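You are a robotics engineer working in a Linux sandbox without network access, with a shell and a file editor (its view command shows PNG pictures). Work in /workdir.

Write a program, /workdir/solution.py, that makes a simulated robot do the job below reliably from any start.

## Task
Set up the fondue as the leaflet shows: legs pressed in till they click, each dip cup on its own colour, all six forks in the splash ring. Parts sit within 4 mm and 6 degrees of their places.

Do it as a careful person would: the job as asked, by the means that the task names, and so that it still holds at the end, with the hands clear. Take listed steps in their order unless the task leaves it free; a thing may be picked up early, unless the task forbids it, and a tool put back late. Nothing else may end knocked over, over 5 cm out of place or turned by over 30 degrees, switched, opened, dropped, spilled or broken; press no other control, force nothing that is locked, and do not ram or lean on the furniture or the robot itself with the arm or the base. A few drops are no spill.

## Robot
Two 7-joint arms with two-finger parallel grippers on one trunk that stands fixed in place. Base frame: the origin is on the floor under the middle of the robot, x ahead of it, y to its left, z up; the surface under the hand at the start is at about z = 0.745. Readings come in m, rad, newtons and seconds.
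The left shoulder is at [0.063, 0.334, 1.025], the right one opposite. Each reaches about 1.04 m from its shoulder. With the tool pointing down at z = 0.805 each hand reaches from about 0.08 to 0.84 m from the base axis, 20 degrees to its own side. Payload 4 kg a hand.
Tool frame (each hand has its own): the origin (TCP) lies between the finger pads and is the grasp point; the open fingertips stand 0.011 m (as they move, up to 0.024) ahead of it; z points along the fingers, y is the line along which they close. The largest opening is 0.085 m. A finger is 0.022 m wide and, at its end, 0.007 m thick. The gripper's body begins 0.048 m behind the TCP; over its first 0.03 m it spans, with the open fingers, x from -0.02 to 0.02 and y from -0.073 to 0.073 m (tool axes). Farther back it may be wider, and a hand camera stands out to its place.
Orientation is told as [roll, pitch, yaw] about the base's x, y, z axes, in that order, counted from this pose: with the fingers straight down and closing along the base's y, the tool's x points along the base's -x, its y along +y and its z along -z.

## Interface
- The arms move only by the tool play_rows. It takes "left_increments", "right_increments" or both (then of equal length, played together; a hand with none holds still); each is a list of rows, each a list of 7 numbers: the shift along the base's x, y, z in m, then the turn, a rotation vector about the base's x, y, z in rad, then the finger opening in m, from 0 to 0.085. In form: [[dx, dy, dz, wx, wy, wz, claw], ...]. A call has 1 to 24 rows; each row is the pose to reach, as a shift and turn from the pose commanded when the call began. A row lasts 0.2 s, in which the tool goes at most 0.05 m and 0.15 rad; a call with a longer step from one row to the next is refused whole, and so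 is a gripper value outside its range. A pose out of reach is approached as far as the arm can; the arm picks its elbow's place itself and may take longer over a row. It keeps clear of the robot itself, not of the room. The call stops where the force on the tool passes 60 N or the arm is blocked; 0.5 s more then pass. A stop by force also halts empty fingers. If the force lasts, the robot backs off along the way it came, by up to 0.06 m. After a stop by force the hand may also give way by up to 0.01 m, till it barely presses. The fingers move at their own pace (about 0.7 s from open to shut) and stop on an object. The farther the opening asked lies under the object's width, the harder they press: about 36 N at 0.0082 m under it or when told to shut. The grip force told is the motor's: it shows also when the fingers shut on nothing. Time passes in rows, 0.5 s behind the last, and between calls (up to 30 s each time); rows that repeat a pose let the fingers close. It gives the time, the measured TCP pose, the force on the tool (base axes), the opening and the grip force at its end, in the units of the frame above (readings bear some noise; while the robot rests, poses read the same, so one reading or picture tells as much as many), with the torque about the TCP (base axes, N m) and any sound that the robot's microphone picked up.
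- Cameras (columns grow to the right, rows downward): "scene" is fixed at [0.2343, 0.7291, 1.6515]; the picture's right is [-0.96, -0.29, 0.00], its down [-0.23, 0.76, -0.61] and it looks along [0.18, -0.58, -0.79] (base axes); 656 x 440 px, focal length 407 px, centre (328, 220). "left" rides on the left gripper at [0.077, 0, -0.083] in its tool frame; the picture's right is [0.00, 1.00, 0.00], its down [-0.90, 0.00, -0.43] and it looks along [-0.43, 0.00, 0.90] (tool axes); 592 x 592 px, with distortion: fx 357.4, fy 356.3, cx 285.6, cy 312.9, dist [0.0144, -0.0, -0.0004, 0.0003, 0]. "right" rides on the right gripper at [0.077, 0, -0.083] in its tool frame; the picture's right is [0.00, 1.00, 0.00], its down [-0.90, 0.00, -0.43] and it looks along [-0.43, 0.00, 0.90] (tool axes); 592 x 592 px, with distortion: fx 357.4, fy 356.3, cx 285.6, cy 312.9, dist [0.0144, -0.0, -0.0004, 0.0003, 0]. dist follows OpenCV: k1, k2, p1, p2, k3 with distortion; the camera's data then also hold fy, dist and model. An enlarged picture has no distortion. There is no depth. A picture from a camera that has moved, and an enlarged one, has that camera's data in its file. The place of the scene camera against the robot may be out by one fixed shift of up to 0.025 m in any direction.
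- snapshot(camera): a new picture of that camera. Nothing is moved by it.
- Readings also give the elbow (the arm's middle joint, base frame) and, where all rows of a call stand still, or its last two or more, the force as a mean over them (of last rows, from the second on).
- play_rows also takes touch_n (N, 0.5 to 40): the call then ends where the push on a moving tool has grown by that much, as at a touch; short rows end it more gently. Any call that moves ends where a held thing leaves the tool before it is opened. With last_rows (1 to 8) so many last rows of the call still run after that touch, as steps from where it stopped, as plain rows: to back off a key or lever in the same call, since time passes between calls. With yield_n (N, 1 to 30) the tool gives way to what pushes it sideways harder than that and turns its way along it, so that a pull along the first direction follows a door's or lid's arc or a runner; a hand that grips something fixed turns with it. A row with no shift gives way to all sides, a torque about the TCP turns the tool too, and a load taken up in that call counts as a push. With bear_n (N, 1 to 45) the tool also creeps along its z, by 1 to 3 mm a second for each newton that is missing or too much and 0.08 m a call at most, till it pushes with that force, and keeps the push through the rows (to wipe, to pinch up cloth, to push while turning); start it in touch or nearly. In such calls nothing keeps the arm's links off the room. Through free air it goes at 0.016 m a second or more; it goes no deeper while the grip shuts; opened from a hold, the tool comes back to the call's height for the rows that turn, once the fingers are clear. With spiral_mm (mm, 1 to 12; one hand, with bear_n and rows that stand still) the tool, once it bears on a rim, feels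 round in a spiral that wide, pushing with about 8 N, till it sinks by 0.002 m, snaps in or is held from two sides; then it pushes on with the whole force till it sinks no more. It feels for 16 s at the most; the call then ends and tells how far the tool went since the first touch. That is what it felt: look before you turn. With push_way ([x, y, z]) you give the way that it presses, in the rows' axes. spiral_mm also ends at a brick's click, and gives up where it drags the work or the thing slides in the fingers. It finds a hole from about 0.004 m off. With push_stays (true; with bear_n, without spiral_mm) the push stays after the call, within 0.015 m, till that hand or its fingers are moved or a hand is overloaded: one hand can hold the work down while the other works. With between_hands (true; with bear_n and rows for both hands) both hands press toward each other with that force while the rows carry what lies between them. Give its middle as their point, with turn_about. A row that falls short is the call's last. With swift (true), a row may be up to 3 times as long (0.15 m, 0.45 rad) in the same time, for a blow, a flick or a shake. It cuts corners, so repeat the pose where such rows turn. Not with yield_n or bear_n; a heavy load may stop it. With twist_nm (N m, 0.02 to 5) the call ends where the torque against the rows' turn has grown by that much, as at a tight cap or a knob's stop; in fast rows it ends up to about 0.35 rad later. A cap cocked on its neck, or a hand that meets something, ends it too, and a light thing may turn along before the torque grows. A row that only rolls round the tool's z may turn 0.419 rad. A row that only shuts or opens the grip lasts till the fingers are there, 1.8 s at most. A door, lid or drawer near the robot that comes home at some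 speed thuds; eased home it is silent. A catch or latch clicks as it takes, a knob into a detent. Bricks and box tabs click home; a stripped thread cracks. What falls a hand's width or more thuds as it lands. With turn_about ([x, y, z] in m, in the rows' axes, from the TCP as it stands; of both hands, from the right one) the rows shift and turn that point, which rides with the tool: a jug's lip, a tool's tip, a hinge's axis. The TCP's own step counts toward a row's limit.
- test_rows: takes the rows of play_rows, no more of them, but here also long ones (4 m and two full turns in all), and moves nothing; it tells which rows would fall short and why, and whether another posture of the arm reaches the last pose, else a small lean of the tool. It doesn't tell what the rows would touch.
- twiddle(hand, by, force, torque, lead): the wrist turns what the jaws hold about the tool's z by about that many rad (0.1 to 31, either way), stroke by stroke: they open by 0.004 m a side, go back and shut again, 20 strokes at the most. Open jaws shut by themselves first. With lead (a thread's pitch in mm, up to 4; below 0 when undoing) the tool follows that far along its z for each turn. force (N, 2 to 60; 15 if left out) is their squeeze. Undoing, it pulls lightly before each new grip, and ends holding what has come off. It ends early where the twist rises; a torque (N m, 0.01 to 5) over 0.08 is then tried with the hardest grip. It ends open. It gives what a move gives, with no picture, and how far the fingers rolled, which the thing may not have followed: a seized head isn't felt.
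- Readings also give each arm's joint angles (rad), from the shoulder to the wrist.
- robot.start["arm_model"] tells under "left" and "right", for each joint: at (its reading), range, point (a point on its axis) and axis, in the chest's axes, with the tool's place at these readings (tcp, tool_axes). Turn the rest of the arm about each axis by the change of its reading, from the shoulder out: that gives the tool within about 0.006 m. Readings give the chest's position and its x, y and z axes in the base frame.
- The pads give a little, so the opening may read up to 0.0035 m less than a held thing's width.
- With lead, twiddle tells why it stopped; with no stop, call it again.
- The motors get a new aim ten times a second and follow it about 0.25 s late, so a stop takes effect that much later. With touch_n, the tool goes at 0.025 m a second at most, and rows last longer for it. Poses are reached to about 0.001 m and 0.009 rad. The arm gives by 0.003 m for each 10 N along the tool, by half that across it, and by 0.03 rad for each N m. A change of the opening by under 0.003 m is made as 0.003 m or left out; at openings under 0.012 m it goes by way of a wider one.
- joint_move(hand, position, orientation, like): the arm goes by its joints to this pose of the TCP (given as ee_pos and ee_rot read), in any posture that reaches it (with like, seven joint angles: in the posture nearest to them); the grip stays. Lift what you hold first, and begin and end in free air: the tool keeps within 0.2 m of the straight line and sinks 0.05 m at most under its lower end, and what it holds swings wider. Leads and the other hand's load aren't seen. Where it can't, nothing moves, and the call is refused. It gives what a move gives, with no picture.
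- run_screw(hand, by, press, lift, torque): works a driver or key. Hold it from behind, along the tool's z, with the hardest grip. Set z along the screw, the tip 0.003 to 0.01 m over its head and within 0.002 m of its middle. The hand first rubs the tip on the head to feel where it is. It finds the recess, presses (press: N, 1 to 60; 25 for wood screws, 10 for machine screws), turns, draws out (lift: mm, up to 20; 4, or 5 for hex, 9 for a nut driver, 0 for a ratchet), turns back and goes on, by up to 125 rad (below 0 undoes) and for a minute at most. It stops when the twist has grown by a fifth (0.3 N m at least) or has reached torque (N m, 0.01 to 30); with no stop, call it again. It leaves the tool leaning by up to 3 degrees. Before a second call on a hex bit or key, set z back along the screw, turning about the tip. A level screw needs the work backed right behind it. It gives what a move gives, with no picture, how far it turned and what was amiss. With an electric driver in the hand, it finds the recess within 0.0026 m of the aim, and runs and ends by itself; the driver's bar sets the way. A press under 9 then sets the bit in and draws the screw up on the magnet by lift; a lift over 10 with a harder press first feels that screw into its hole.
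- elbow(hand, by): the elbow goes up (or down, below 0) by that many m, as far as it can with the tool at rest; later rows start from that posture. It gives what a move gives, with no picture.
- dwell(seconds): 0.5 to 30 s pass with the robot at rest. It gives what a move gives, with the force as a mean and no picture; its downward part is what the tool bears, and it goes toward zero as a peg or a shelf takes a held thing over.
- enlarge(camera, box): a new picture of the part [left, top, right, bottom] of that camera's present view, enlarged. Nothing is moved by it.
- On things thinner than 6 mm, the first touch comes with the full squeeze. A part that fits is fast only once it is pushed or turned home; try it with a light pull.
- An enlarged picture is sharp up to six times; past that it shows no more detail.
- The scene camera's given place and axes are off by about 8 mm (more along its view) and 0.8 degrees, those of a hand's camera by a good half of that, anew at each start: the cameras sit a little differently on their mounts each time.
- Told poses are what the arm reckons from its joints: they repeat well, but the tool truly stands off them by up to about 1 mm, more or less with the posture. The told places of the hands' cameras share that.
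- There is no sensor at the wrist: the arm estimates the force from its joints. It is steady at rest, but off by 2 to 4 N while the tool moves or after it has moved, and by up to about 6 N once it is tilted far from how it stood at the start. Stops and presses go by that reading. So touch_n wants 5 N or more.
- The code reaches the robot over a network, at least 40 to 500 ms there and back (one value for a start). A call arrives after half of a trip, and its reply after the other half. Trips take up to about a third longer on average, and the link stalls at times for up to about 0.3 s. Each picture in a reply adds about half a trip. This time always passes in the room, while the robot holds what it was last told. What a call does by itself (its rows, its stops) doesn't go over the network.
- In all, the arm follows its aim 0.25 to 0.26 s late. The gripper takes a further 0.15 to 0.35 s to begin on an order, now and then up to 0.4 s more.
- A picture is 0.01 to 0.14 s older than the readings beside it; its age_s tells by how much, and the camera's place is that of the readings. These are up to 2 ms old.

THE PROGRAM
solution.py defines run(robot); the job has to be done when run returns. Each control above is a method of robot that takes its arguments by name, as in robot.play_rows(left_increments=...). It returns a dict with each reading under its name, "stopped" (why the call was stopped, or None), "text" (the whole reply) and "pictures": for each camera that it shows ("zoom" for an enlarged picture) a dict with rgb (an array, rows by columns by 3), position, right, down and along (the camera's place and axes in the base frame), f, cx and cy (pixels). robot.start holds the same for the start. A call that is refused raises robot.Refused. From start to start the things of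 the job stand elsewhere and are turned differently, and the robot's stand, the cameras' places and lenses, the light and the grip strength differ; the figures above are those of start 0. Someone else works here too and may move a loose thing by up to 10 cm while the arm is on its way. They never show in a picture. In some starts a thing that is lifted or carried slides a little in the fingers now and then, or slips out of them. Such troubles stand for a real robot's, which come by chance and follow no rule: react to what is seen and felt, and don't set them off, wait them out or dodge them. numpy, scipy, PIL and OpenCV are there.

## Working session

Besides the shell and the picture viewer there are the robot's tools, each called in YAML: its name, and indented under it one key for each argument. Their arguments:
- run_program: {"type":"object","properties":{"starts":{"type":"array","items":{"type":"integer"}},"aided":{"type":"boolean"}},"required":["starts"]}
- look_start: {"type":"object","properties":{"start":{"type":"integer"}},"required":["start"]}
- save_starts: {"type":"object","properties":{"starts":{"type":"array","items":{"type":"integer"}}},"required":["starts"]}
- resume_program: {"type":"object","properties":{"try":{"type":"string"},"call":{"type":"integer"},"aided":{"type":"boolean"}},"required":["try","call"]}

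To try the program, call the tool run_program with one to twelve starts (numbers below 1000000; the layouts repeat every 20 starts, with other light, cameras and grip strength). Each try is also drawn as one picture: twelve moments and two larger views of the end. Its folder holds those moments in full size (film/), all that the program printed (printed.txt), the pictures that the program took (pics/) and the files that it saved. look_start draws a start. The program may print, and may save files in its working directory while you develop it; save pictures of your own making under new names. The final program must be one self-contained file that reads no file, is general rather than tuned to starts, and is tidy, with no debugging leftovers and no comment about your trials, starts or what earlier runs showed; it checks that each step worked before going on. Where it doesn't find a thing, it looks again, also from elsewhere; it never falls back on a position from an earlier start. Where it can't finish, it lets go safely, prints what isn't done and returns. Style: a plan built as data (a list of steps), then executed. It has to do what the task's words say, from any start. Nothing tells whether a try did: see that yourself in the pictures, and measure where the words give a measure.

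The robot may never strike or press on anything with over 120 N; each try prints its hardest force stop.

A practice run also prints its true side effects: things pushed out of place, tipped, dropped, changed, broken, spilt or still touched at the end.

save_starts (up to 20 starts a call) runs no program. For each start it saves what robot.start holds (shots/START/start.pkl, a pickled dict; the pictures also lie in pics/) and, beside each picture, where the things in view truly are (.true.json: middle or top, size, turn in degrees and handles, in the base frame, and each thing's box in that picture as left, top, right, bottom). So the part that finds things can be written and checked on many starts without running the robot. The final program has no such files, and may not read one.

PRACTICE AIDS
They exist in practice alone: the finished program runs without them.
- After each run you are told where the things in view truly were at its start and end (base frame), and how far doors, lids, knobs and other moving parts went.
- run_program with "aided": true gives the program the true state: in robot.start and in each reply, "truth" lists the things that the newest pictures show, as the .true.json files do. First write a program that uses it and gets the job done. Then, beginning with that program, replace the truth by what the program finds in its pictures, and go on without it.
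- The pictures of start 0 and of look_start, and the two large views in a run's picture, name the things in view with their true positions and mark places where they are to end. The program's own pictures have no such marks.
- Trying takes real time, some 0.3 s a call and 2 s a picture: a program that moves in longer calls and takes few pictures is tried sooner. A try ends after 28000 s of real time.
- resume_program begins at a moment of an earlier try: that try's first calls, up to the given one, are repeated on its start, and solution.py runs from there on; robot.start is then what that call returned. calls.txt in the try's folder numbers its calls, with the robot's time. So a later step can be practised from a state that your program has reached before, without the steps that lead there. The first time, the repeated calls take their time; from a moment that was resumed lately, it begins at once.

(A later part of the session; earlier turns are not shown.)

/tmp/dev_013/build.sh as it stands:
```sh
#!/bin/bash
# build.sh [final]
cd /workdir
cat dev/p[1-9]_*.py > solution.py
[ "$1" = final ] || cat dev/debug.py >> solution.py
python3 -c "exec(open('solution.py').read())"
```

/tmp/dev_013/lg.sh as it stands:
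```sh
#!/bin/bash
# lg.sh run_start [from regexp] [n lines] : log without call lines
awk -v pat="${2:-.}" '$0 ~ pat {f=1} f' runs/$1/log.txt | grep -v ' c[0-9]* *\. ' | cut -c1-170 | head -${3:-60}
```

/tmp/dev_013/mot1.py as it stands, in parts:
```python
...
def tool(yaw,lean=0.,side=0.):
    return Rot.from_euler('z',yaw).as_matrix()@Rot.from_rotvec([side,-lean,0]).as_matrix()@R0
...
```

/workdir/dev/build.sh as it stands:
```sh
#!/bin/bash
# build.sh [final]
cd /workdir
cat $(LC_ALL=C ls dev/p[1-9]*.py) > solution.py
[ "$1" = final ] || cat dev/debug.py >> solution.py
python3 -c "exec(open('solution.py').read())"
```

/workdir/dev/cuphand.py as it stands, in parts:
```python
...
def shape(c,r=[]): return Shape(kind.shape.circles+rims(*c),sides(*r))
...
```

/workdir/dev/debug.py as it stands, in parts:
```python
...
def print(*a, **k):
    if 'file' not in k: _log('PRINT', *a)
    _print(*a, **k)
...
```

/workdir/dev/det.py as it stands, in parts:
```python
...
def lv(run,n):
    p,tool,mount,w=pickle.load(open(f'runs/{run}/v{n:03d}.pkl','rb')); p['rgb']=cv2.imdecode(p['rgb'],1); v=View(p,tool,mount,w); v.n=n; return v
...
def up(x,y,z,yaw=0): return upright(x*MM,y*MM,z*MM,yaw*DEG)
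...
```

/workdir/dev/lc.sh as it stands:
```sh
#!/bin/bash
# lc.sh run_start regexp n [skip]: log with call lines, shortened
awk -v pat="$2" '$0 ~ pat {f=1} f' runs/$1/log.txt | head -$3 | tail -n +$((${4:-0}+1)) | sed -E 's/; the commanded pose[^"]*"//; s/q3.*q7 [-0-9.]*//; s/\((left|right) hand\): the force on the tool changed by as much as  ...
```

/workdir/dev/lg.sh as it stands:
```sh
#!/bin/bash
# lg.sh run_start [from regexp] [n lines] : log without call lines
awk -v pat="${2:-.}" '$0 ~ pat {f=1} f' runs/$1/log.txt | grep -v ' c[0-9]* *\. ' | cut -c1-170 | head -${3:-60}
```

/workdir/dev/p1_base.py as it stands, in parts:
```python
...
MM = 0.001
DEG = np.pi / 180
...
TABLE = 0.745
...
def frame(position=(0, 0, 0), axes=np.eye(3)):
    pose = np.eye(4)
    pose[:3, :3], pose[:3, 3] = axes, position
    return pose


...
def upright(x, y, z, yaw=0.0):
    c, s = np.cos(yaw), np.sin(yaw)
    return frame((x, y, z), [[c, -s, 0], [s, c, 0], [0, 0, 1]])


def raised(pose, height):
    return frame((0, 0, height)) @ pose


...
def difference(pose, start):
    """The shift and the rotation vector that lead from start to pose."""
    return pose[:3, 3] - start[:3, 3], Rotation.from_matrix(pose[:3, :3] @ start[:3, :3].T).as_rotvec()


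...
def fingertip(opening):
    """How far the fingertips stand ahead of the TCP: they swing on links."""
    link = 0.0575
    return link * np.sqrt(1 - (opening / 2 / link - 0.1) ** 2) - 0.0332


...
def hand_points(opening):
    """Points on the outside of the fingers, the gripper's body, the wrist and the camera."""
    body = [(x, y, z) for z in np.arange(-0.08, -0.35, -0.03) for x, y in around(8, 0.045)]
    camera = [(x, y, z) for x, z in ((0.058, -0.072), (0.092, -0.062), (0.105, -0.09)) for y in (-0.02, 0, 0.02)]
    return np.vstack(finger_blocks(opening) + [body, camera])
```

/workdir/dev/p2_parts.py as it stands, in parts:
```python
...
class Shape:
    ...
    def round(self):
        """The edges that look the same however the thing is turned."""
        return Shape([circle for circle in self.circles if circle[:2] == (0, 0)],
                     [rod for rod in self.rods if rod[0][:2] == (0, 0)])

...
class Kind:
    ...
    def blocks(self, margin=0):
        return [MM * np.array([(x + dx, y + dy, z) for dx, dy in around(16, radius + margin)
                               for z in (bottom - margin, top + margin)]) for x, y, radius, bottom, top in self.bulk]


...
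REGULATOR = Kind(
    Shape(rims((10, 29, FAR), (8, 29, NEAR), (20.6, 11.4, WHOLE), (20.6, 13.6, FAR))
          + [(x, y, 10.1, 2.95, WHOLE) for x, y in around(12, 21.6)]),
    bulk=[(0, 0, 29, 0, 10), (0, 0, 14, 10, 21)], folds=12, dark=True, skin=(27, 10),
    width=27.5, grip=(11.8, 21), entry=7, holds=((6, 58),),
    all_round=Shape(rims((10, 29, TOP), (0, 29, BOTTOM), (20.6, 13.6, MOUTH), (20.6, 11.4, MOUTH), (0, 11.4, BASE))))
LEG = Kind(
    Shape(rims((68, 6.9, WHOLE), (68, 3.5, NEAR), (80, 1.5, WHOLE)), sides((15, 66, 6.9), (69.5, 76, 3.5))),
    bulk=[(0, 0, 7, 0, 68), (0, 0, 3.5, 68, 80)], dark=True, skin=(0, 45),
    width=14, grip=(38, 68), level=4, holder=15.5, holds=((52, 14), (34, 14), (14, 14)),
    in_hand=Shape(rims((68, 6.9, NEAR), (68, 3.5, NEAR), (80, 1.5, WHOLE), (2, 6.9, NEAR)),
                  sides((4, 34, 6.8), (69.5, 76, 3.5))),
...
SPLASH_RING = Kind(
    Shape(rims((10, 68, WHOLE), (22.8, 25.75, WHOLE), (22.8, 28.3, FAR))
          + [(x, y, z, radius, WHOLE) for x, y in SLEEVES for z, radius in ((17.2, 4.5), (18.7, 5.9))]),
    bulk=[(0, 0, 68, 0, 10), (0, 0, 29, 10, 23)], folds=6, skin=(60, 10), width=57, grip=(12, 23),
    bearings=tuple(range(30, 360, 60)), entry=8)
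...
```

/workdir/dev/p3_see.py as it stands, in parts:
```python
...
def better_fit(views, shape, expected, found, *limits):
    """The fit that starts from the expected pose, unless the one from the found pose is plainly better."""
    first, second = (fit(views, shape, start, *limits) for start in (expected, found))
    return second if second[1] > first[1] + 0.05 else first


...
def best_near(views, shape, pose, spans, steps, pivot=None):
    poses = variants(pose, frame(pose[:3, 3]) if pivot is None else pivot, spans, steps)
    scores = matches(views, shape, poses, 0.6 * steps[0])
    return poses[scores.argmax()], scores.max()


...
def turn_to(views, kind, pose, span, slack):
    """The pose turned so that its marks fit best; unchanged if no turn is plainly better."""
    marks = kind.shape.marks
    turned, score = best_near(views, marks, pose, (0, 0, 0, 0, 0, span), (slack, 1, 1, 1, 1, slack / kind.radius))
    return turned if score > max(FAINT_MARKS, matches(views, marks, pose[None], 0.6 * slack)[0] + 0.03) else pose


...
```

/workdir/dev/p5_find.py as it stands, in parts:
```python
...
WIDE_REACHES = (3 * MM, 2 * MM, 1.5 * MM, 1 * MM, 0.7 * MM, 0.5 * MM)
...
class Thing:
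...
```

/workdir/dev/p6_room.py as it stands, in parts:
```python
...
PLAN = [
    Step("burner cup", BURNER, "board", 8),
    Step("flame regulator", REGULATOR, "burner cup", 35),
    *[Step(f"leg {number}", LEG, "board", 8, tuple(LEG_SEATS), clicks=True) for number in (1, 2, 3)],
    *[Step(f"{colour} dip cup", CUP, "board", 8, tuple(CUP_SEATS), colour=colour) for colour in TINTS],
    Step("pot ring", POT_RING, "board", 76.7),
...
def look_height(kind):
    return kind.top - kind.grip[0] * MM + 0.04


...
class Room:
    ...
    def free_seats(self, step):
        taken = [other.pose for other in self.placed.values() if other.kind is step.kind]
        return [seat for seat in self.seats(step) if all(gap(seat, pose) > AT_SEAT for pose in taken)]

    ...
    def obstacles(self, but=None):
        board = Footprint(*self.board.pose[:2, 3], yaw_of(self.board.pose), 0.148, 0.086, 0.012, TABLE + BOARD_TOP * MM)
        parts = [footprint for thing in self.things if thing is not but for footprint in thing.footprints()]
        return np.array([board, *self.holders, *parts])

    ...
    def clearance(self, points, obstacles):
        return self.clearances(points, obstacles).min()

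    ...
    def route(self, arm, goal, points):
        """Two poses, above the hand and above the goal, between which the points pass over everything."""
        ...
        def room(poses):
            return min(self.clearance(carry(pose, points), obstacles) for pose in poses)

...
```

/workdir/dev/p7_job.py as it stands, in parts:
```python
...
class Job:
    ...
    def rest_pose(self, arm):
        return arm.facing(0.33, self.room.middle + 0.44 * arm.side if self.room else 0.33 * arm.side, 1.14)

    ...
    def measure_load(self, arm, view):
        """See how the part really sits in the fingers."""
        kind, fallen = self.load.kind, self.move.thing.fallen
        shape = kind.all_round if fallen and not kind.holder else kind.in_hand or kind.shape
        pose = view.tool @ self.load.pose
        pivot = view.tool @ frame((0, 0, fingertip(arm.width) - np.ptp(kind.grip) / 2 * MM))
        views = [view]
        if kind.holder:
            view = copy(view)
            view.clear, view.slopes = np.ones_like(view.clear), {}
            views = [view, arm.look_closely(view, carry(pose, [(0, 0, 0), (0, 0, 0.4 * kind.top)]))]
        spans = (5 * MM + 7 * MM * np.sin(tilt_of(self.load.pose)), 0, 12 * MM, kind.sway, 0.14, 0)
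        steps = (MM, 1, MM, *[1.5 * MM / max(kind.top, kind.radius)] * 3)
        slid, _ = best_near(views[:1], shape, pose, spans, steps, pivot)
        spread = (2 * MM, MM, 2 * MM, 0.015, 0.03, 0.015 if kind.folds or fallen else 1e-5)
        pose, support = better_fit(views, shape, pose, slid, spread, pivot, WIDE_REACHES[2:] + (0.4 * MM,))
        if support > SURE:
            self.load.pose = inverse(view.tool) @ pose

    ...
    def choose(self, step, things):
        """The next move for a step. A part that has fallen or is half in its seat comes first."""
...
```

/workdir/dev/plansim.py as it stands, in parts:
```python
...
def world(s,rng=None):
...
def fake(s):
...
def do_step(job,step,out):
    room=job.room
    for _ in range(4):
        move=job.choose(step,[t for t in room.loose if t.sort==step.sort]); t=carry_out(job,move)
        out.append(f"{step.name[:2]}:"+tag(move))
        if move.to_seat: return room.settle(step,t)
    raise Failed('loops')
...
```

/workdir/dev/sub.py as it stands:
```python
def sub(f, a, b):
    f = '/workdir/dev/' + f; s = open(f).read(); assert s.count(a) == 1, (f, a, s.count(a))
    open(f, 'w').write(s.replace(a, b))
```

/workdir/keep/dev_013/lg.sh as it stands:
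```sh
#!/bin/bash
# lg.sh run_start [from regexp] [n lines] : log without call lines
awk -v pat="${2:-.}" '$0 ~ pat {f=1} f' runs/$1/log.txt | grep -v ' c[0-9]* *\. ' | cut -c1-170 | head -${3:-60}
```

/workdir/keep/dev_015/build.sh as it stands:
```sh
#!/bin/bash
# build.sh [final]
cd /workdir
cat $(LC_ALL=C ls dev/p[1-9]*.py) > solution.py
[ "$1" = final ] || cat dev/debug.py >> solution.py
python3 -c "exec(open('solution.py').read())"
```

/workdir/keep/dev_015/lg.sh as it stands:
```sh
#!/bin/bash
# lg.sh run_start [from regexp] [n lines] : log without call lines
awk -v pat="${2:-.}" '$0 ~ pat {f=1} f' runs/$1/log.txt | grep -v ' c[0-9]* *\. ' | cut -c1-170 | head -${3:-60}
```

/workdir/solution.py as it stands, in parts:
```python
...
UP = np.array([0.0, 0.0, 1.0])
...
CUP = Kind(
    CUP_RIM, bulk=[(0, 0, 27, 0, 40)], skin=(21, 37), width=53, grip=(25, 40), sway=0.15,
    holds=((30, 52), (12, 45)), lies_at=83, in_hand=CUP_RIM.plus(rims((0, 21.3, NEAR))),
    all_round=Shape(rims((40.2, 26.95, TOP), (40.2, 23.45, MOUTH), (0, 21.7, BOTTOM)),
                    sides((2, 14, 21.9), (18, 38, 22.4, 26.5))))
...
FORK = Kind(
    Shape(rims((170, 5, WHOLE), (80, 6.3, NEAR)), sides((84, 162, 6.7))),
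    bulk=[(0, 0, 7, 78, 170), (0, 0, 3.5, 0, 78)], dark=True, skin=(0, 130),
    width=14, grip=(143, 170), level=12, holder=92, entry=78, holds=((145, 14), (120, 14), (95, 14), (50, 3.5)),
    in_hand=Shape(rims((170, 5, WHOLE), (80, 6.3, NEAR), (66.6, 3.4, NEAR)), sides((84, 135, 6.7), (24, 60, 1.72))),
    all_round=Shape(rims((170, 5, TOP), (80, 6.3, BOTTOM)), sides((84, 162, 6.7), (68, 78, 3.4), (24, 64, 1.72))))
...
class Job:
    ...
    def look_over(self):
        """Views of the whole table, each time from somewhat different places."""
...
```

```bash
cd /workdir; python3 dev/stack.py 020; python3 dev/stats2.py 020 | grep -v "sure\|^locate\|^level"; dev/lg.sh 020_start40 'STEP splash' 22 | cut -c1-180; dev/lg.sh 020_start36 'STEP splash' 14 | cut -c1-180
```

```text
020_start36 r ring [ 0.2 -0.5] ring2 [ 1.3 -0.6] letgo [ 0.8 -0.7] z 81.5 pot [-0.1 -1.3] splash [ 0.7 -1.7] | toward hand 0.7 side -0.8 load 0.67 0.65 [ 0.6 -0.4 -0.4] [-0.9 -0.5  0.2] 60
020_start37 r ring [ 0.7 -0.1] ring2 [0.9 0.0] letgo [0.6 0.3] z 81.4 pot [0.0 0.4] splash [-0.3  0.3] | toward hand 0.2 side 0.6 load 0.27 0.77 [-0.7  0.7  3.8] [-0.7  0.5  0.1] 60
020_start38 r ring [0.1 0.1] ring2 [ 1.0 -0.2] letgo [1.6 0.2] z 82.2 pot [ 1.7 -0.2] splash [ 2.3 -0.5] | toward hand -0.0 side -0.4 load 0.64 0.64 [-0.6 -0.8 -1.1] [ 0.6 -0.1  0.3] 70
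020_start39 l ring [-0.5 -0.1] ring2 [ 0.2 -0.3] letgo [0.5 0.6] z 82.4 pot [ 0.5 -0.5] splash [ 0.7 -0.2] | toward hand -0.7 side 0.8 load 0.74 0.75 [-0.6  0.7 -1.2] [-1.1  0.2 -0.1] 61
020_start40 l ring [-0.2 -0.6] ring2 [ 1.3 -1.6] letgo [ 1.5 -1.7] z 159.8 pot [ 1.3 -1.5] splash [ 0.4 -1.3] | toward hand 0.1 side 0.3 load 0.33 0.53 [ 0.0 -0.0  2.5] [ 0.0  0.6 -0.7] 84
020_start41 l ring [0.2 0.3] ring2 [ 0.4 -0.1] letgo [0.4 0.2] z 81.7 pot [-0.3 -0.9] splash [-0.2  0.5] | toward hand 0.5 side 1.2 load 0.68 0.64 [-0.9  0.2 -0.6] [-0.8 -0.1 -0.2] 61
020_start42 l ring [-0.1  0.2] ring2 [0.2 0.2] letgo [ 1.0 -0.6] z 79.1 pot [-0.2  0.0] splash [-0.6 -0.8] | toward hand 1.3 side 0.3 load 0.50 0.58 [1.0 0.4 3.1] [-0.1 -0.5  0.0] 71
020_start43 r ring [0.2 0.3] ring2 [ 0.2 -0.7] letgo [-0.2 -0.2] z 81.6 pot [ 0.3 -0.8] splash [ 0.3 -0.6] | toward hand -0.7 side -0.2 load 0.69 0.69 [ 0.1  0.4 -0.7] [-0.6  0.4  0.0] 69
INSPECT4 off POT                8 [0.24 0.39 0.75 1.5  1.97] 020/38 020/36
INSPECT4 off SPLASH_RING        1 [0.59 0.59 0.59 0.59 0.59] 020/40 020/40
attempts     dip cup           32 [1. 1. 1. 1. 2.] 020/36 020/40
attempts     leg               24 [1. 1. 1. 1. 2.] 020/36 020/42
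inspect off  BURNER             8 [0.22 0.29 0.39 1.   1.09] 020/37 020/41
inspect off  CUP               32 [0.14 0.23 0.48 0.8  0.9 ] 020/36 020/40
inspect off  FORK              48 [0.41 0.52 0.85 1.4  1.53] 020/36 020/39
inspect off  LEG               24 [0.17 0.3  0.56 0.87 1.45] 020/42 020/38
inspect off  POT_RING           8 [0.37 0.44 0.6  0.71 0.73] 020/38 020/37
inspect off  REGULATOR          8 [0.1  0.13 0.43 0.62 0.64] 020/37 020/43
inspect off  SPLASH_RING        9 [0.14 0.21 0.47 0.74 0.77] 020/41 020/36
load         burner cup         8 [0.89 0.9  0.94 0.99 1.  ] 020/39 020/42
load         dip cup           35 [0.8  0.88 0.9  0.93 0.95] 020/39 020/41
load         flame regulator    8 [0.57 0.62 0.67 0.69 0.7 ] 020/36 020/37
load         fork              48 [0.59 0.71 0.82 0.89 0.93] 020/36 020/42
load         leg               26 [0.65 0.7  0.74 0.8  0.82] 020/42 020/41
load         pot                8 [0.58 0.62 0.69 0.76 0.77] 020/42 020/37
load         pot ring           8 [0.5  0.68 0.79 0.86 0.87] 020/43 020/37
load         splash ring        9 [0.53 0.73 0.83 0.87 0.89] 020/40 020/36
review off   BURNER             1 [0. 0. 0. 0. 0.] 020/42 020/42
review off   CUP               34 [0.   0.28 0.69 1.   1.26] 020/43 020/41
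review off   FORK              48 [0.33 0.63 1.   2.25 3.11] 020/40 020/39
review off   SPLASH_RING        1 [0.94 0.94 0.94 0.94 0.94] 020/40 020/40
 488.8 c268 STEP splash ring 0.0s [581.4 489.3 745.9] yaw -17.0 tilt 0.6 left cost 0.2 lean 1->0 w 57 seat [398.2   7.6 904.9] yaw -93.0 tilt 0.0
 494.8 c272    locate SPLASH_RING sure 0.77 d [ 1.1 -0.2  0. ] dyaw 0.4 [582.6 489.  745.9] yaw -16.6 tilt 0.6 [83]
 507.4 c279    load 0.33 0.53 slid [ 0.  -0.   2.5] turned deg [ 0.   0.6 -0.7] foot [ 0.2 -0.   2.5] [84]
 507.4 c279    host 0.98 1.00 0.97 [398.5   7.7 827. ] yaw -73.0 tilt 0.7 
 511.3 c281    let go at [398.7   7.6 904.8] yaw -93.0 tilt 0.0 level 159.8
 513.8 c284    inspect SPLASH_RING  True sure 0.87 off [ 0.7 -0.  -0.2] dyaw 6.6 tilt 0.3 [85]
 543.6 c293    INSPECT4 SPLASH_RING  True sure 0.77 off [0.5 0.3 0.1] dyaw 6.6 tilt 0.0 [86, 87, 88, 89]
 543.6 c293 PRINT splash ring: the part does not sit right
 578.7 c310      review SPLASH_RING  True sure 0.71 off [ 0.7  0.6 -0.2] dyaw 6.7 tilt 0.2 
 578.7 c310 STOCK 0.0s 90 97 new: | old: FOR(585,-318 s0.79) FOR(574,-228 s0.80) FOR(523,-234 s0.74) FOR(579,-273 s0.70) FOR(534,-324 s0.69) FOR(529,-279 s0.74) SPL(399,8
 578.7 c310 STEP splash ring 0.0s [399.1   8.4 904.7] yaw -86.3 tilt 0.2 right cost 0.5 lean 0->0 w 57 seat [398.5   7.8 904.9] yaw -93.0 tilt 0.0
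 585.3 c313    locate SPLASH_RING sure 0.71 d [-0.   0.1  0. ] dyaw -0.1 [399.1   8.4 904.7] yaw -86.4 tilt 0.2 [98]
 593.8 c319    load 0.78 0.78 slid [-0.   0.5 -0.1] turned deg [ 0.1 -0.1 -0.1] foot [-0.   0.5 -0.1] [99]
 593.8 c319    host 0.98 0.98 0.00 [398.4   7.8 827. ] yaw -73.0 tilt 0.7 
 597.8 c321    let go at [398.    7.9 904.7] yaw -92.7 tilt 0.1 level 159.7
 600.5 c324    inspect SPLASH_RING  True sure 0.73 off [-0.3 -0.2 -0.3] dyaw 0.1 tilt 0.2 [100]
 600.5 c324 STEP fork 1 0.3s [ 523.1 -233.7  757.8] yaw 0.0 tilt 0.1 right cost 1.4 lean 20->20 w 14 seat [359.4  32.5 843.5] yaw 42.2 tilt 0.0
 604.8 c327    locate FORK sure 0.75 d [-0.3  0.2 -0. ] dyaw -0.0 [ 522.9 -233.5  757.8] yaw 0.0 tilt 0.1 [101]
 617.0 c335    load 0.86 0.87 slid [-0.7 -0.   1.4] turned deg [0.  0.4 0. ] foot [ 0.3 -0.   1. ] [102, 103]
 617.0 c335    host 0.86 0.86 0.66 [397.6   8.  904.6] yaw -92.8 tilt 0.2 [102]
 623.7 c337    let go at [359.2  33.5 843.1] yaw 42.1 tilt 0.3 level 98.1
 626.7 c340    inspect FORK  True sure 0.68 off [-0.6  0.3 -0.2]  tilt 0.6 [104]
 405.7 c224 STEP splash ring 0.0s [605.4 531.8 745. ] yaw -11.7 tilt 0.0 left cost 0.2 lean 0->0 w 57 seat [409.1 128.7 904.9] yaw -30.0 tilt 0.0
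 425.1 c229    locate SPLASH_RING sure 0.82 d [-0.  0.  0.] dyaw 0.0 [605.4 531.8 745. ] yaw -11.7 tilt 0.0 [65]
 436.6 c236    load 0.89 0.89 slid [ 0.3  0.1 -0.6] turned deg [-0. -0. -0.] foot [ 0.3  0.1 -0.6] [66]
 436.6 c236    host 1.00 1.00 0.67 [408.9 128.7 826.1] yaw -70.0 tilt 0.2 
 440.4 c238    let go at [409.5 128.5 904.7] yaw -30.0 tilt 0.2 level 159.7
 442.8 c241    inspect SPLASH_RING  True sure 0.83 off [ 0.7 -0.3 -0.1] dyaw -0.1 tilt 0.1 [67]
 442.8 c241 STEP fork 1 0.3s [485.3 -98.6 757. ] yaw -0.0 tilt 0.0 left cost 1.7 lean 20->20 w 14 seat [409.6 174.4 843.5] yaw -60.0 tilt 0.0
 450.5 c244    locate FORK sure 0.82 d [ 0.2 -0.2  0. ] dyaw -0.0 [485.5 -98.8 757. ] yaw -0.0 tilt 0.0 [68]
 465.3 c252    load 0.58 0.59 slid [ 0.7  0.4 -0.5] turned deg [ 0.2 -0.2  0. ] foot [ 0.2 -0.2 -0.6] [69, 70]
 465.3 c252    host 0.98 0.98 0.65 [409.9 128.3 904.8] yaw -30.3 tilt 0.1 [69]
 471.5 c254    let go at [410.3 174.5 844.1] yaw -60.2 tilt 0.2 level 99.1
 474.1 c257    inspect FORK  True sure 0.83 off [0.2 0.3 0.2]  tilt 0.2 [71]
 474.1 c257 STEP fork 2 0.3s [ 534.8 -105.1  757. ] yaw -0.0 tilt 0.0 left cost 1.2 lean 10->10 w 14 seat [370.2 151.5 843.5] yaw -60.3 tilt 0.0
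 480.3 c260    locate FORK sure 0.85 d [0.2 0.1 0. ] dyaw -0.0 [ 535. -105.  757.] yaw -0.0 tilt 0.0 [72]
```

```bash
cd /workdir; grep "host.*\]$\|let go\|inspect FORK\|STEP fork" runs/020_start36/log.txt | tail -24 | cut -c1-160; dev/lc.sh 020_start40 'STEP splash' 12 | cut -c1-150; python3 - <<'EOF'
import cv2,glob,numpy as np
ims=[cv2.imread(glob.glob(f'runs/020_start{s}/o{n:03d}_*.jpg')[0]) for s,n in ((40,83),(40,84))]
cv2.imwrite('/tmp/a.png',np.hstack(ims[:2]))
EOF
```

```text
 442.8 c241 STEP fork 1 0.3s [485.3 -98.6 757. ] yaw -0.0 tilt 0.0 left cost 1.7 lean 20->20 w 14 seat [409.6 174.4 843.5] yaw -60.0 tilt 0.0
 465.3 c252    host 0.98 0.98 0.65 [409.9 128.3 904.8] yaw -30.3 tilt 0.1 [69]
 471.5 c254    let go at [410.3 174.5 844.1] yaw -60.2 tilt 0.2 level 99.1
 474.1 c257    inspect FORK  True sure 0.83 off [0.2 0.3 0.2]  tilt 0.2 [71]
 474.1 c257 STEP fork 2 0.3s [ 534.8 -105.1  757. ] yaw -0.0 tilt 0.0 left cost 1.2 lean 10->10 w 14 seat [370.2 151.5 843.5] yaw -60.3 tilt 0.0
 494.4 c268    host 1.00 1.00 0.71 [410.3 128.3 904.8] yaw -30.3 tilt 0.1 [73]
 500.6 c270    let go at [371.  151.6 844.2] yaw -60.1 tilt 0.2 level 99.2
 503.2 c273    inspect FORK  True sure 0.87 off [0.3 0.2 0.3]  tilt 0.1 [75]
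 503.2 c273 STEP fork 3 0.2s [ 523.2 -194.3  757. ] yaw -0.0 tilt 0.0 right cost 2.5 lean 20->20 w 14 seat [450.2 151.1 843.5] yaw -0.3 tilt 0.0
 523.6 c285    host 1.00 1.00 0.79 [410.1 128.1 904.8] yaw -30.8 tilt 0.1 [77]
 529.9 c287    let go at [451.  151.  847.5] yaw -0.7 tilt 0.2 level 102.5
 532.7 c290    inspect FORK  True sure 0.84 off [ 0.5 -1.   0.9]  tilt 0.3 [79]
 532.7 c290 STEP fork 4 0.1s [ 473.8 -187.8  757. ] yaw -0.0 tilt 0.0 right cost 0.2 lean 0->0 w 14 seat [369.9 105.7 843.5] yaw 14.2 tilt 0.0
 547.6 c300    host 1.00 1.00 0.77 [410.6 128.2 904.8] yaw -31.2 tilt 0.1 [81]
 553.9 c302    let go at [370.8 105.9 843.2] yaw 14.0 tilt 0.2 level 98.2
 556.7 c305    inspect FORK  True sure 0.88 off [-0.1 -0.4 -0.3]  tilt 0.2 [83]
 556.7 c305 STEP fork 5 0.1s [ 479.5 -143.1  757. ] yaw -0.0 tilt 0.0 right cost 0.7 lean 10->10 w 14 seat [449.9 104.4 843.5] yaw 58.8 tilt 0.0
 573.0 c316    host 1.00 1.00 0.83 [410.6 127.7 904.8] yaw -31.1 tilt 0.1 [85]
 579.3 c318    let go at [449.4 103.3 843.6] yaw 59.2 tilt 0.3 level 98.6
 582.3 c321    inspect FORK  True sure 0.81 off [-0.6 -1.1 -0.3]  tilt 0.3 [87]
 582.3 c321 STEP fork 6 0.1s [ 529.1 -149.6  757. ] yaw -0.0 tilt 0.0 right cost 0.5 lean 0->0 w 14 seat [409.7  81.7 843.5] yaw 118.9 tilt 0.0
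 599.0 c331    host 0.98 0.98 0.80 [409.4 126.9 904.8] yaw -31.3 tilt 0.1 [89]
 605.3 c333    let go at [407.8  81.2 842.9] yaw 118.6 tilt 0.2 level 97.9
 607.9 c336    inspect FORK  True sure 0.87 off [-0.9 -0.5 -0.4]  tilt 0.3 [91]
 488.8 c268 STEP splash ring 0.0s [581.4 489.3 745.9] yaw -17.0 tilt 0.6 left cost 0.2 lean 1->0 w 57 seat [398.2 7.6 904.9] yaw -93.0 tilt 0.0
 488.8 c269 . l [418.6 41.7 999.4] F [-0.1, 0.9, 0.0] w 77.2 
 490.7 c270 . joint l [580.8 489.9 856. ] F [0.1, 0.8, 0.7] w 77.2 
 494.0 c271 . l [581.2 489.7 829.1] F [0.7, 0.4, 0.6] w 77.2 
 494.8 c272 locate SPLASH_RING sure 0.77 d [ 1.1 -0.2 0. ] dyaw 0.4 [582.6 489. 745.9] yaw -16.6 tilt 0.6 [83]
 494.8 c273 . l {'touch_n': 7} [582. 489.1 777.2] F [-0.1, 1.4, 2.2] w 77.2 
 498.1 c274 . l [582. 489.1 777.5] F [0.1, 1.1, 1.8] w 56.9 
 500.0 c275 . l [582. 489.5 837.6] F [1.2, 1.0, -1.2] w 56.9 
 501.5 c276 . l [582.2 488.5 977.8] F [1.8, 0.4, -1.2] w 56.4 
 503.0 c277 . joint l [398.2 8. 976.9] F [1.3, 0.6, -1.1] w 55.6 
 506.5 c278 . l [397.8 7.9 969.2] F [0.1, 1.0, -1.3] w 55.6 
 507.4 c279 load 0.33 0.53 slid [ 0. -0. 2.5] turned deg [ 0. 0.6 -0.7] foot [ 0.2 -0. 2.5] [84]
```

View /tmp/a.png

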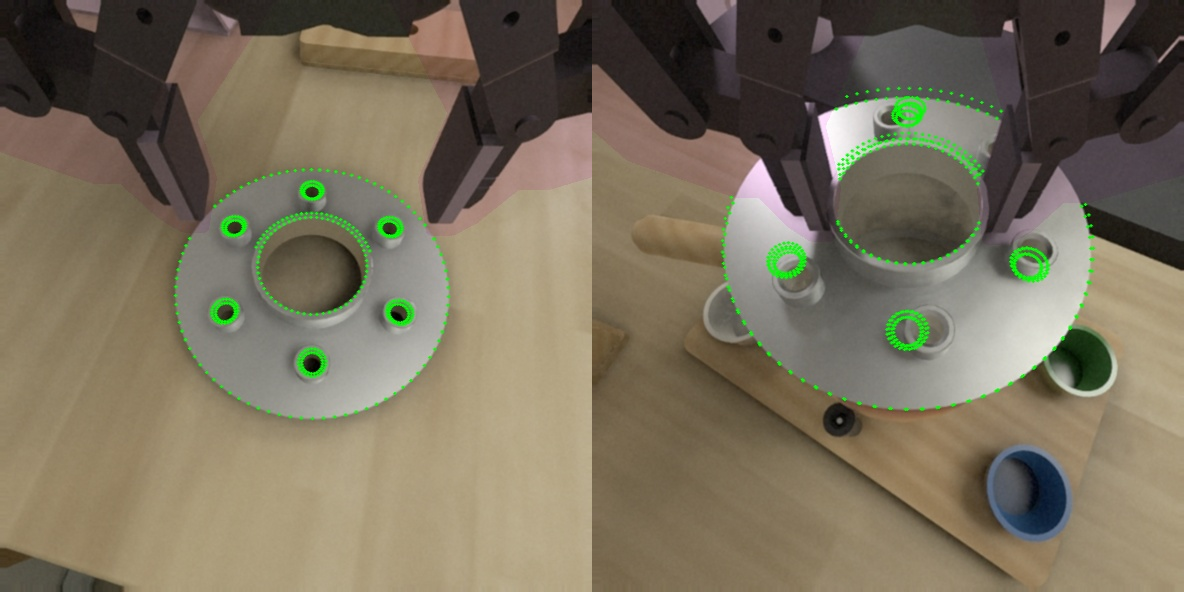

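```bash
cd /workdir; cat > /tmp/t.py <<'EOF'
exec(open('dev/det.py').read())
import re
V=lambda s:np.array(s.split(),float)
for name,kind,w in (('splash ring',SPLASH_RING,56*MM),('flame reg',REGULATOR,27*MM)):
  for f in sorted(glob.glob('runs/019_*/log.txt')+glob.glob('runs/020_*/log.txt')):
    run=f.split('/')[1]; T=open(f).read()
    for P in [p for p in T.split('STEP ')[1:] if name in p[:20] and ' load ' in p]:
        m=re.search(r'seat \[(.*?)\] yaw (\S+)',P); seat=V(m[1]); n=int(re.search(r'load .* \[(\d+)',P)[1]); v=lv(run,n)
        pose0=up(*(seat+(0,0,kind.entry+25)),float(m[2])); out=[]
        pivot=v.tool@frame((0,0,fingertip(w)-np.ptp(kind.grip)/2*MM)); sh=kind.shape
        for k in (0,1):
            slid,_=best_near([v],sh.round if k else sh,pose0,(5*MM,0,12*MM,0,.14,0),(MM,1,MM,*[1.5*MM/kind.radius]*3),pivot)
            if k: slid=turn_to([v],kind,slid,0.25,MM)
            pose,sup=better_fit([v],sh,pose0,slid,(2*MM,MM,2*MM,.015,.03,.015),pivot,WIDE_REACHES[2:]+(.4*MM,))
            e=v.tool[:3,:3].T@difference(pose,pose0)[0]*1e3; r=v.tool[:3,:3].T@difference(pose,pose0)[1]/DEG
            out+=[np.round(e,1),np.round(r,1),'%.2f'%sup]
        if abs(r).max()>1.5 or out[2]!=out[5]: print(name,run,n,*out)
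EOF
python3 /tmp/t.py; cat dev/plansim.py | head -70; cat dev/slips.py
```

```text
splash ring 020_start40 84 [ 0.1 -0.1  2.8] [ 0.2  0.6 -0.3] 0.53 [ 0.1 -0.1  2.6] [ 0.1  0.6 -8.5] 0.89
flame reg 019_start28 52 [ 0.6  0.8 -1.4] [-0.2  0.4  2.9] 0.59 [ 0.6  0.8 -1.4] [-0.2  0.4  2.9] 0.59
flame reg 019_start32 30 [ 0.4 -0.  -0.1] [ 0.   0.4 -3. ] 0.68 [ 0.4 -0.  -0.1] [ 0.   0.4 -3. ] 0.68
flame reg 019_start33 30 [ 1.3  0.6 -1. ] [-0.3  1.1  2.3] 0.73 [ 1.   0.5 -0.8] [-0.3  0.5  2.4] 0.66
"""Offline: plan and route the whole job on the true layouts, with a robot that does as told."""
import pickle,time,json,sys,glob
for f in sorted(glob.glob('dev/p[1-9]*.py')): exec(open(f).read())
np.set_printoptions(suppress=True,precision=2,linewidth=200)
KN={'burner cup':BURNER,'flame regulator':REGULATOR,'pot ring':POT_RING,'fondue pot':POT,'splash ring':SPLASH_RING,'fondue fork':FORK}
def world(s,rng=None):
    T={}
    for f in glob.glob(f'shots/{s}/pics/*.true.json'):
        for t in json.load(open(f))['things']: T[t['name'],tuple(t['centre'])]=t
    T=list(T.values()); b=[t for t in T if t['name']=='fondue board'][0]
    room=Room(upright(*b['centre'][:2],TABLE,b['yaw']*DEG)); x,y=b['centre'][:2]
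    room.seat_colours=dict(zip(CUP_SEATS,TINTS))
    for t in T:
        k=CUP if 'dip cup' in t['name'] else KN.get(t['name'])
        if k:
            p=upright(*t['centre'][:2],TABLE+k.level*MM,t['yaw']*DEG)@upright(-.04 if k is POT else 0,-.0125 if k is POT_RING else 0,0)
            room.loose.append(Thing(k,p,t['name'].split()[0] if k is CUP else ''))
    for i in range(3): room.loose.append(Thing(LEG,upright(x+.13+.05*i,y+.235,TABLE+.004)))
    room.leaflet=upright(max([x+.275]+[t.pose[0,3]+.04 for t in room.loose if t.kind is CUP and abs(t.pose[1,3]-y)<.2]),y+.02,TABLE)
    room.note_holders()
    return room
def fake(s):
    class R: start=pickle.load(open(f'shots/{s}/start.pkl','rb'))
    job=Job(R)
    for a in job.arms:
        def go(goal,*r,a=a,**k):
            if a.ease(goal)<-.12: print('   !!reach',a.name,goal[:3,3],a.posture(goal))
            a.aim=goal; return True
        a.move=a.swing=go
        a.grip=lambda o,a=a: job.readings.update({a.name+'_gripper_width':min(o,WIDEST)})
    job.check_hold=lambda arm:None
    return job
def carry_out(job,move):
    room=job.room; thing,arm,grasp=move.thing,move.arm,move.grasp; k=thing.kind
    job.travel(arm,raised(thing.pose@grasp.pose,look_height(k)),grasp.opening); arm.grip(grasp.width); arm.move(raised(thing.pose@grasp.pose,lift_height(k)))
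    room.loose.remove(thing); job.load=Thing(k,inverse(grasp.pose)); job.move=move
    job.travel(arm,raised(move.goal,hover_height(k))@grasp.pose); job.load=None; arm.grip(grasp.opening); arm.move(raised(move.goal@grasp.pose,look_height(k)))
    t=Thing(k,move.goal,thing.colour); room.loose.append(t); return t
def tag(move):
    a,b=move.thing.pose@move.grasp.pose,move.goal@move.grasp.pose
    return f"{move.arm.name[0]}{np.arccos(min(1,-a[2,2]))/DEG:.0f}"+(f">{np.arccos(min(1,-b[2,2]))/DEG:.0f}" if move.thing.fallen else '')+('' if move.to_seat else 'OPEN')+(f"({move.cost:.0f})" if move.cost>4 else '')
def do_step(job,step,out):
    room=job.room
    for _ in range(4):
        move=job.choose(step,[t for t in room.loose if t.sort==step.sort]); t=carry_out(job,move)
        out.append(f"{step.name[:2]}:"+tag(move))
        if move.to_seat: return room.settle(step,t)
    raise Failed('loops')
if __name__=='__main__':
  for s in map(int,sys.argv[1:]):
    job=fake(s); room=job.room=world(s); out=[]; t0=time.time()
    for a in job.arms: a.aim=job.rest_pose(a)
    for step in PLAN:
        try:
            if not any(t.sort==step.sort for t in room.loose): out.append(step.name+' unseen'); room.placed[step.name]=Thing(step.kind,room.free_seats(step)[0]); continue
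            do_step(job,step,out)
        except Failed as e:
            out.append(f'[{step.name} FAILED {e} load={bool(job.load)}]'); job.load=None; room.placed[step.name]=Thing(step.kind,room.free_seats(step)[0])
    print(s,'%.0fs'%(time.time()-t0),*out,flush=True)

# ================================================================ development: forced slips
_SLIP = {'at': None, 'seen': set(), 'rng': None}
_CHANCE = {BURNER: .5, REGULATOR: .5, LEG: .5, CUP: .3, POT_RING: .5, POT: .4, SPLASH_RING: .5, FORK: .35}
_take = Job.take
def _take2(s, move):
    if _SLIP['rng'] is None: _SLIP['rng'] = np.random.default_rng(int(abs(s.arms[0].robot.start['left_ee_pos'][0]) * 1e6) + _SEED)
    rng = _SLIP['rng']; n = len(s.room.placed)
    _SLIP['at'] = None
    _SLIP['arm'] = n not in _SLIP['seen'] and rng.random() < _CHANCE[move.thing.kind]
    _SLIP['seen'].add(n)
    return _take(s, move)
Job.take = _take2
_getattr = _Robot.__getattr__
def _slipping(s, name):
    f = _getattr(s, name)
    if name not in ('play_rows', 'joint_move'): return f
    def g(**kw):
        job = _J[0]
        if job.load and _SLIP.get('arm'):
            _SLIP['arm'] = False; _SLIP['at'] = job.readings['time'] + _SLIP['rng'].uniform(1, 4.5)
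        if not job.load or _SLIP['at'] is None: return f(**kw)
        arm = job.busy; key = arm.name + '_increments'; left = _SLIP['at'] - job.readings['time'] - .6
        if name == 'joint_move':
            way = unit(np.array(kw['position']) - arm.aim[:3, 3]); n = int(np.clip(left / .2, 0, 5)) + 3
            rows = [[*(way * .025 * (i + 1)), 0, 0, 0, 0.] for i in range(n)]; first = n - 3
        else:
            rows = kw[key]; first = int(max(0, left / .2))
            if first >= len(rows) + 2 or 'touch_n' in kw: return f(**kw)
            rows = [list(r) for r in rows + [rows[-1]] * 5][:max(len(rows), first + 3)][:24]
        for r in rows[first:]: r[6] = arm.width + .004
        _SLIP['at'] = None; _log('FORCED SLIP', name, first, len(rows))
        _getattr(s, 'play_rows')(**{key: np.array(rows).tolist()})
        return _getattr(s, 'play_rows')(**{key: [[0, 0, 0, 0, 0, 0, 0.]]})
    return g
_Robot.__getattr__ = _slipping
```

```bash
cd /workdir; cat > /tmp/e.py <<'EOF'
import sys; sys.path.insert(0,'dev')
from sub import sub
sub('p7_job.py','''        slid, _ = best_near(views[:1], shape, pose, spans, steps, pivot)
''','''        may_spin = kind.folds and not kind.wall and not fallen
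        slid, _ = best_near(views[:1], shape.round if may_spin else shape, pose, spans, steps, pivot)
        if may_spin:
            slid = turn_to(views, kind, slid, 0.25, MM)
''')
EOF
python3 /tmp/e.py
cat > dev/movesim.py <<'EOF'
"""Offline: is there still a move if the step's part has been pushed up to 10 cm to a free place?"""
import sys; __name__='x'; exec(open('dev/plansim.py').read())
rng=np.random.default_rng(1); bad=Counter(); n=Counter()
for s in map(int,sys.argv[1:]):
    job=fake(s); room=job.room=world(s)
    for a in job.arms: a.aim=job.rest_pose(a)
    for step in PLAN[:12]:
        things=[t for t in room.loose if t.sort==step.sort]
        if not things: room.placed[step.name]=Thing(step.kind,room.free_seats(step)[0]); continue
        t=things[0]; p0=t.pose
        for i in range(0 if step.kind is LEG else 10):
            for _ in range(50):
                a=rng.uniform(0,7); r=rng.uniform(.04,.1); t.pose=frame((r*np.cos(a),r*np.sin(a),0))@p0@upright(0,0,0,rng.uniform(-.3,.3))
                P=np.vstack(t.blocks()); P[:,2]=TABLE+.002
                if room.clearance(P,room.obstacles(but=t))>.008 and P[:,0].min()>room.table[0]+.04: break
            else: continue
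            n[step.name]+=1
            try:
                m=job.choose(step,[t]); 
                if not m.to_seat: print(s,step.name,'OPEN',t.pose[:2,3]); bad[step.name+' open']+=1
                for a in job.arms: a.aim=job.rest_pose(a)
                room.route(m.arm,raised(t.pose@m.grasp.pose,look_height(t.kind)),hand_points(m.grasp.opening))
            except Failed as e: bad[step.name]+=1; print(s,step.name,e,t.pose[:2,3],'clear %.0f'%(1e3*room.clearance(P,room.obstacles(but=t))),flush=True)
        t.pose=p0
        try: do_step(job,step,[])
        except Failed as e: print(s,step.name,'FAILED',e); room.placed[step.name]=Thing(step.kind,room.free_seats(step)[0]); job.load=None
print(bad,n)
EOF
nproc; (python3 dev/movesim.py 0 1 2 3 4 5 6 7 8 9 > /tmp/m1.txt & python3 dev/movesim.py 10 11 12 13 14 15 16 17 18 19 > /tmp/m2.txt; wait); cat /tmp/m1.txt /tmp/m2.txt
```

```text
2
Counter() Counter({'burner cup': 100, 'flame regulator': 100, 'white dip cup': 100, 'blue dip cup': 100, 'yellow dip cup': 100, 'green dip cup': 100, 'pot ring': 100, 'pot': 100, 'splash ring': 100})
Counter() Counter({'flame regulator': 100, 'white dip cup': 100, 'blue dip cup': 100, 'yellow dip cup': 100, 'green dip cup': 100, 'pot ring': 100, 'pot': 100, 'splash ring': 100, 'burner cup': 99})
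```

```bash
cd /workdir; ls runs | cut -c1-3 | uniq -c | tr '\n' ' '; echo; for r in 010 011 012 013 016 019 020; do cat runs/${r}_*/printed.txt 2>/dev/null; done | grep ": " | sed -E 's/(white|blue|green|yellow) //; s/ [0-9]:/:/' | cut -c1-70 | sort | uniq -c | sort -rn | head -30; for f in runs/014*/printed.txt runs/015*/printed.txt; do echo $f $(tail -2 $f | cut -c1-150); done
```

```text
      1 002       1 003       1 004       1 005       1 006       1 007       4 008       1 009       8 013       6 014       6 015       8 016       3 017       2 018       8 019       8 020 
     12 fork: it has left its seat
      6 dip cup: the part was not found
      5 fork: the part was not found
      4 dip cup: the part is not where it was
      4 dip cup: it has left its seat
      3 burner cup: the part is not where it was
      2 pot: the part was not found
      2 pot: the part does not sit right
      2 fork: the part is not in the fingers
      2 fork: the part has slipped out of the fingers
      2 dip cup: no grasp reaches the part
      2 burner cup: the part has slipped out of the fingers
      2 Stopped: gave up on the dip cup
      1 splash ring: the part does not sit right
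      1 pot: the fingers met something on the way down
      1 pot: the arm was stopped on its way
      1 pot ring: the part is not where it was
      1 pot ring: the part does not sit right
      1 leg: the part has slipped out of the fingers
      1 fork: the part is not where it was
      1 flame regulator: the part has slipped out of the fingers
      1 flame regulator: the fingers did not close on the part
      1 dip cup: the part is not in the fingers
      1 dip cup: the part has slipped out of the fingers
      1 dip cup: the part does not sit right
      1 dip cup: the fingers did not close on the part
      1 burner cup: the arm was stopped on its way
      1 Stopped: gave up on the fork 4
      1 Not done: fork 4
      1 Not done: dip cup, yellow dip cup, fork 1, fork 2, fork 3, fork 4, for
runs/014_start1/printed.txt
runs/014_start10/printed.txt
runs/014_start11/printed.txt
runs/014_start13/printed.txt
runs/014_start3/printed.txt
runs/014_start9/printed.txt
runs/015_start14/printed.txt Stopped: gave up on the blue dip cup Not done: blue dip cup, yellow dip cup, green dip cup, pot ring, pot, splash ring, fork 1, fork 2, fork 3, fork 4, fork 5, fork 6
runs/015_start15/printed.txt fork 5: the part has slipped out of the fingers The fondue is set up.
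runs/015_start16/printed.txt fork 5: the part has slipped out of the fingers The fondue is set up.
runs/015_start17/printed.txt Stopped: gave up on the leg 3 Not done: leg 3, white dip cup, blue dip cup, yellow dip cup, green dip cup, pot ring, pot, splash ring, fork 1, fork 2, fork 3, fork 4, fork 5, fork
runs/015_start18/printed.txt fork 5: the part has slipped out of the fingers The fondue is set up.
runs/015_start19/printed.txt fork 6: the part has slipped out of the fingers The fondue is set up.
```

```bash
cd /workdir; cat >> dev/slips.py <<'EOF'
_acc = Job.accomplish
def _acc2(s, step):
    try: _acc(s, step)
    except Failed as e:
        if step.kind not in (CUP, FORK): raise
        print('GAVE UP', e); s.room.placed[step.name] = Thing(step.kind, s.room.free_seats(step)[0], step.colour)
Job.accomplish = _acc2
Job.review = lambda s, plan: s.look_over()
EOF
dev/build.sh; echo "_SEED=5" >> solution.py; cat dev/slips.py >> solution.py; python3 -c "exec(open('solution.py').read())"; rm -rf runs/01[34]_*/v*.pkl; du -sh runs
```

```text
3.4G	runs
```

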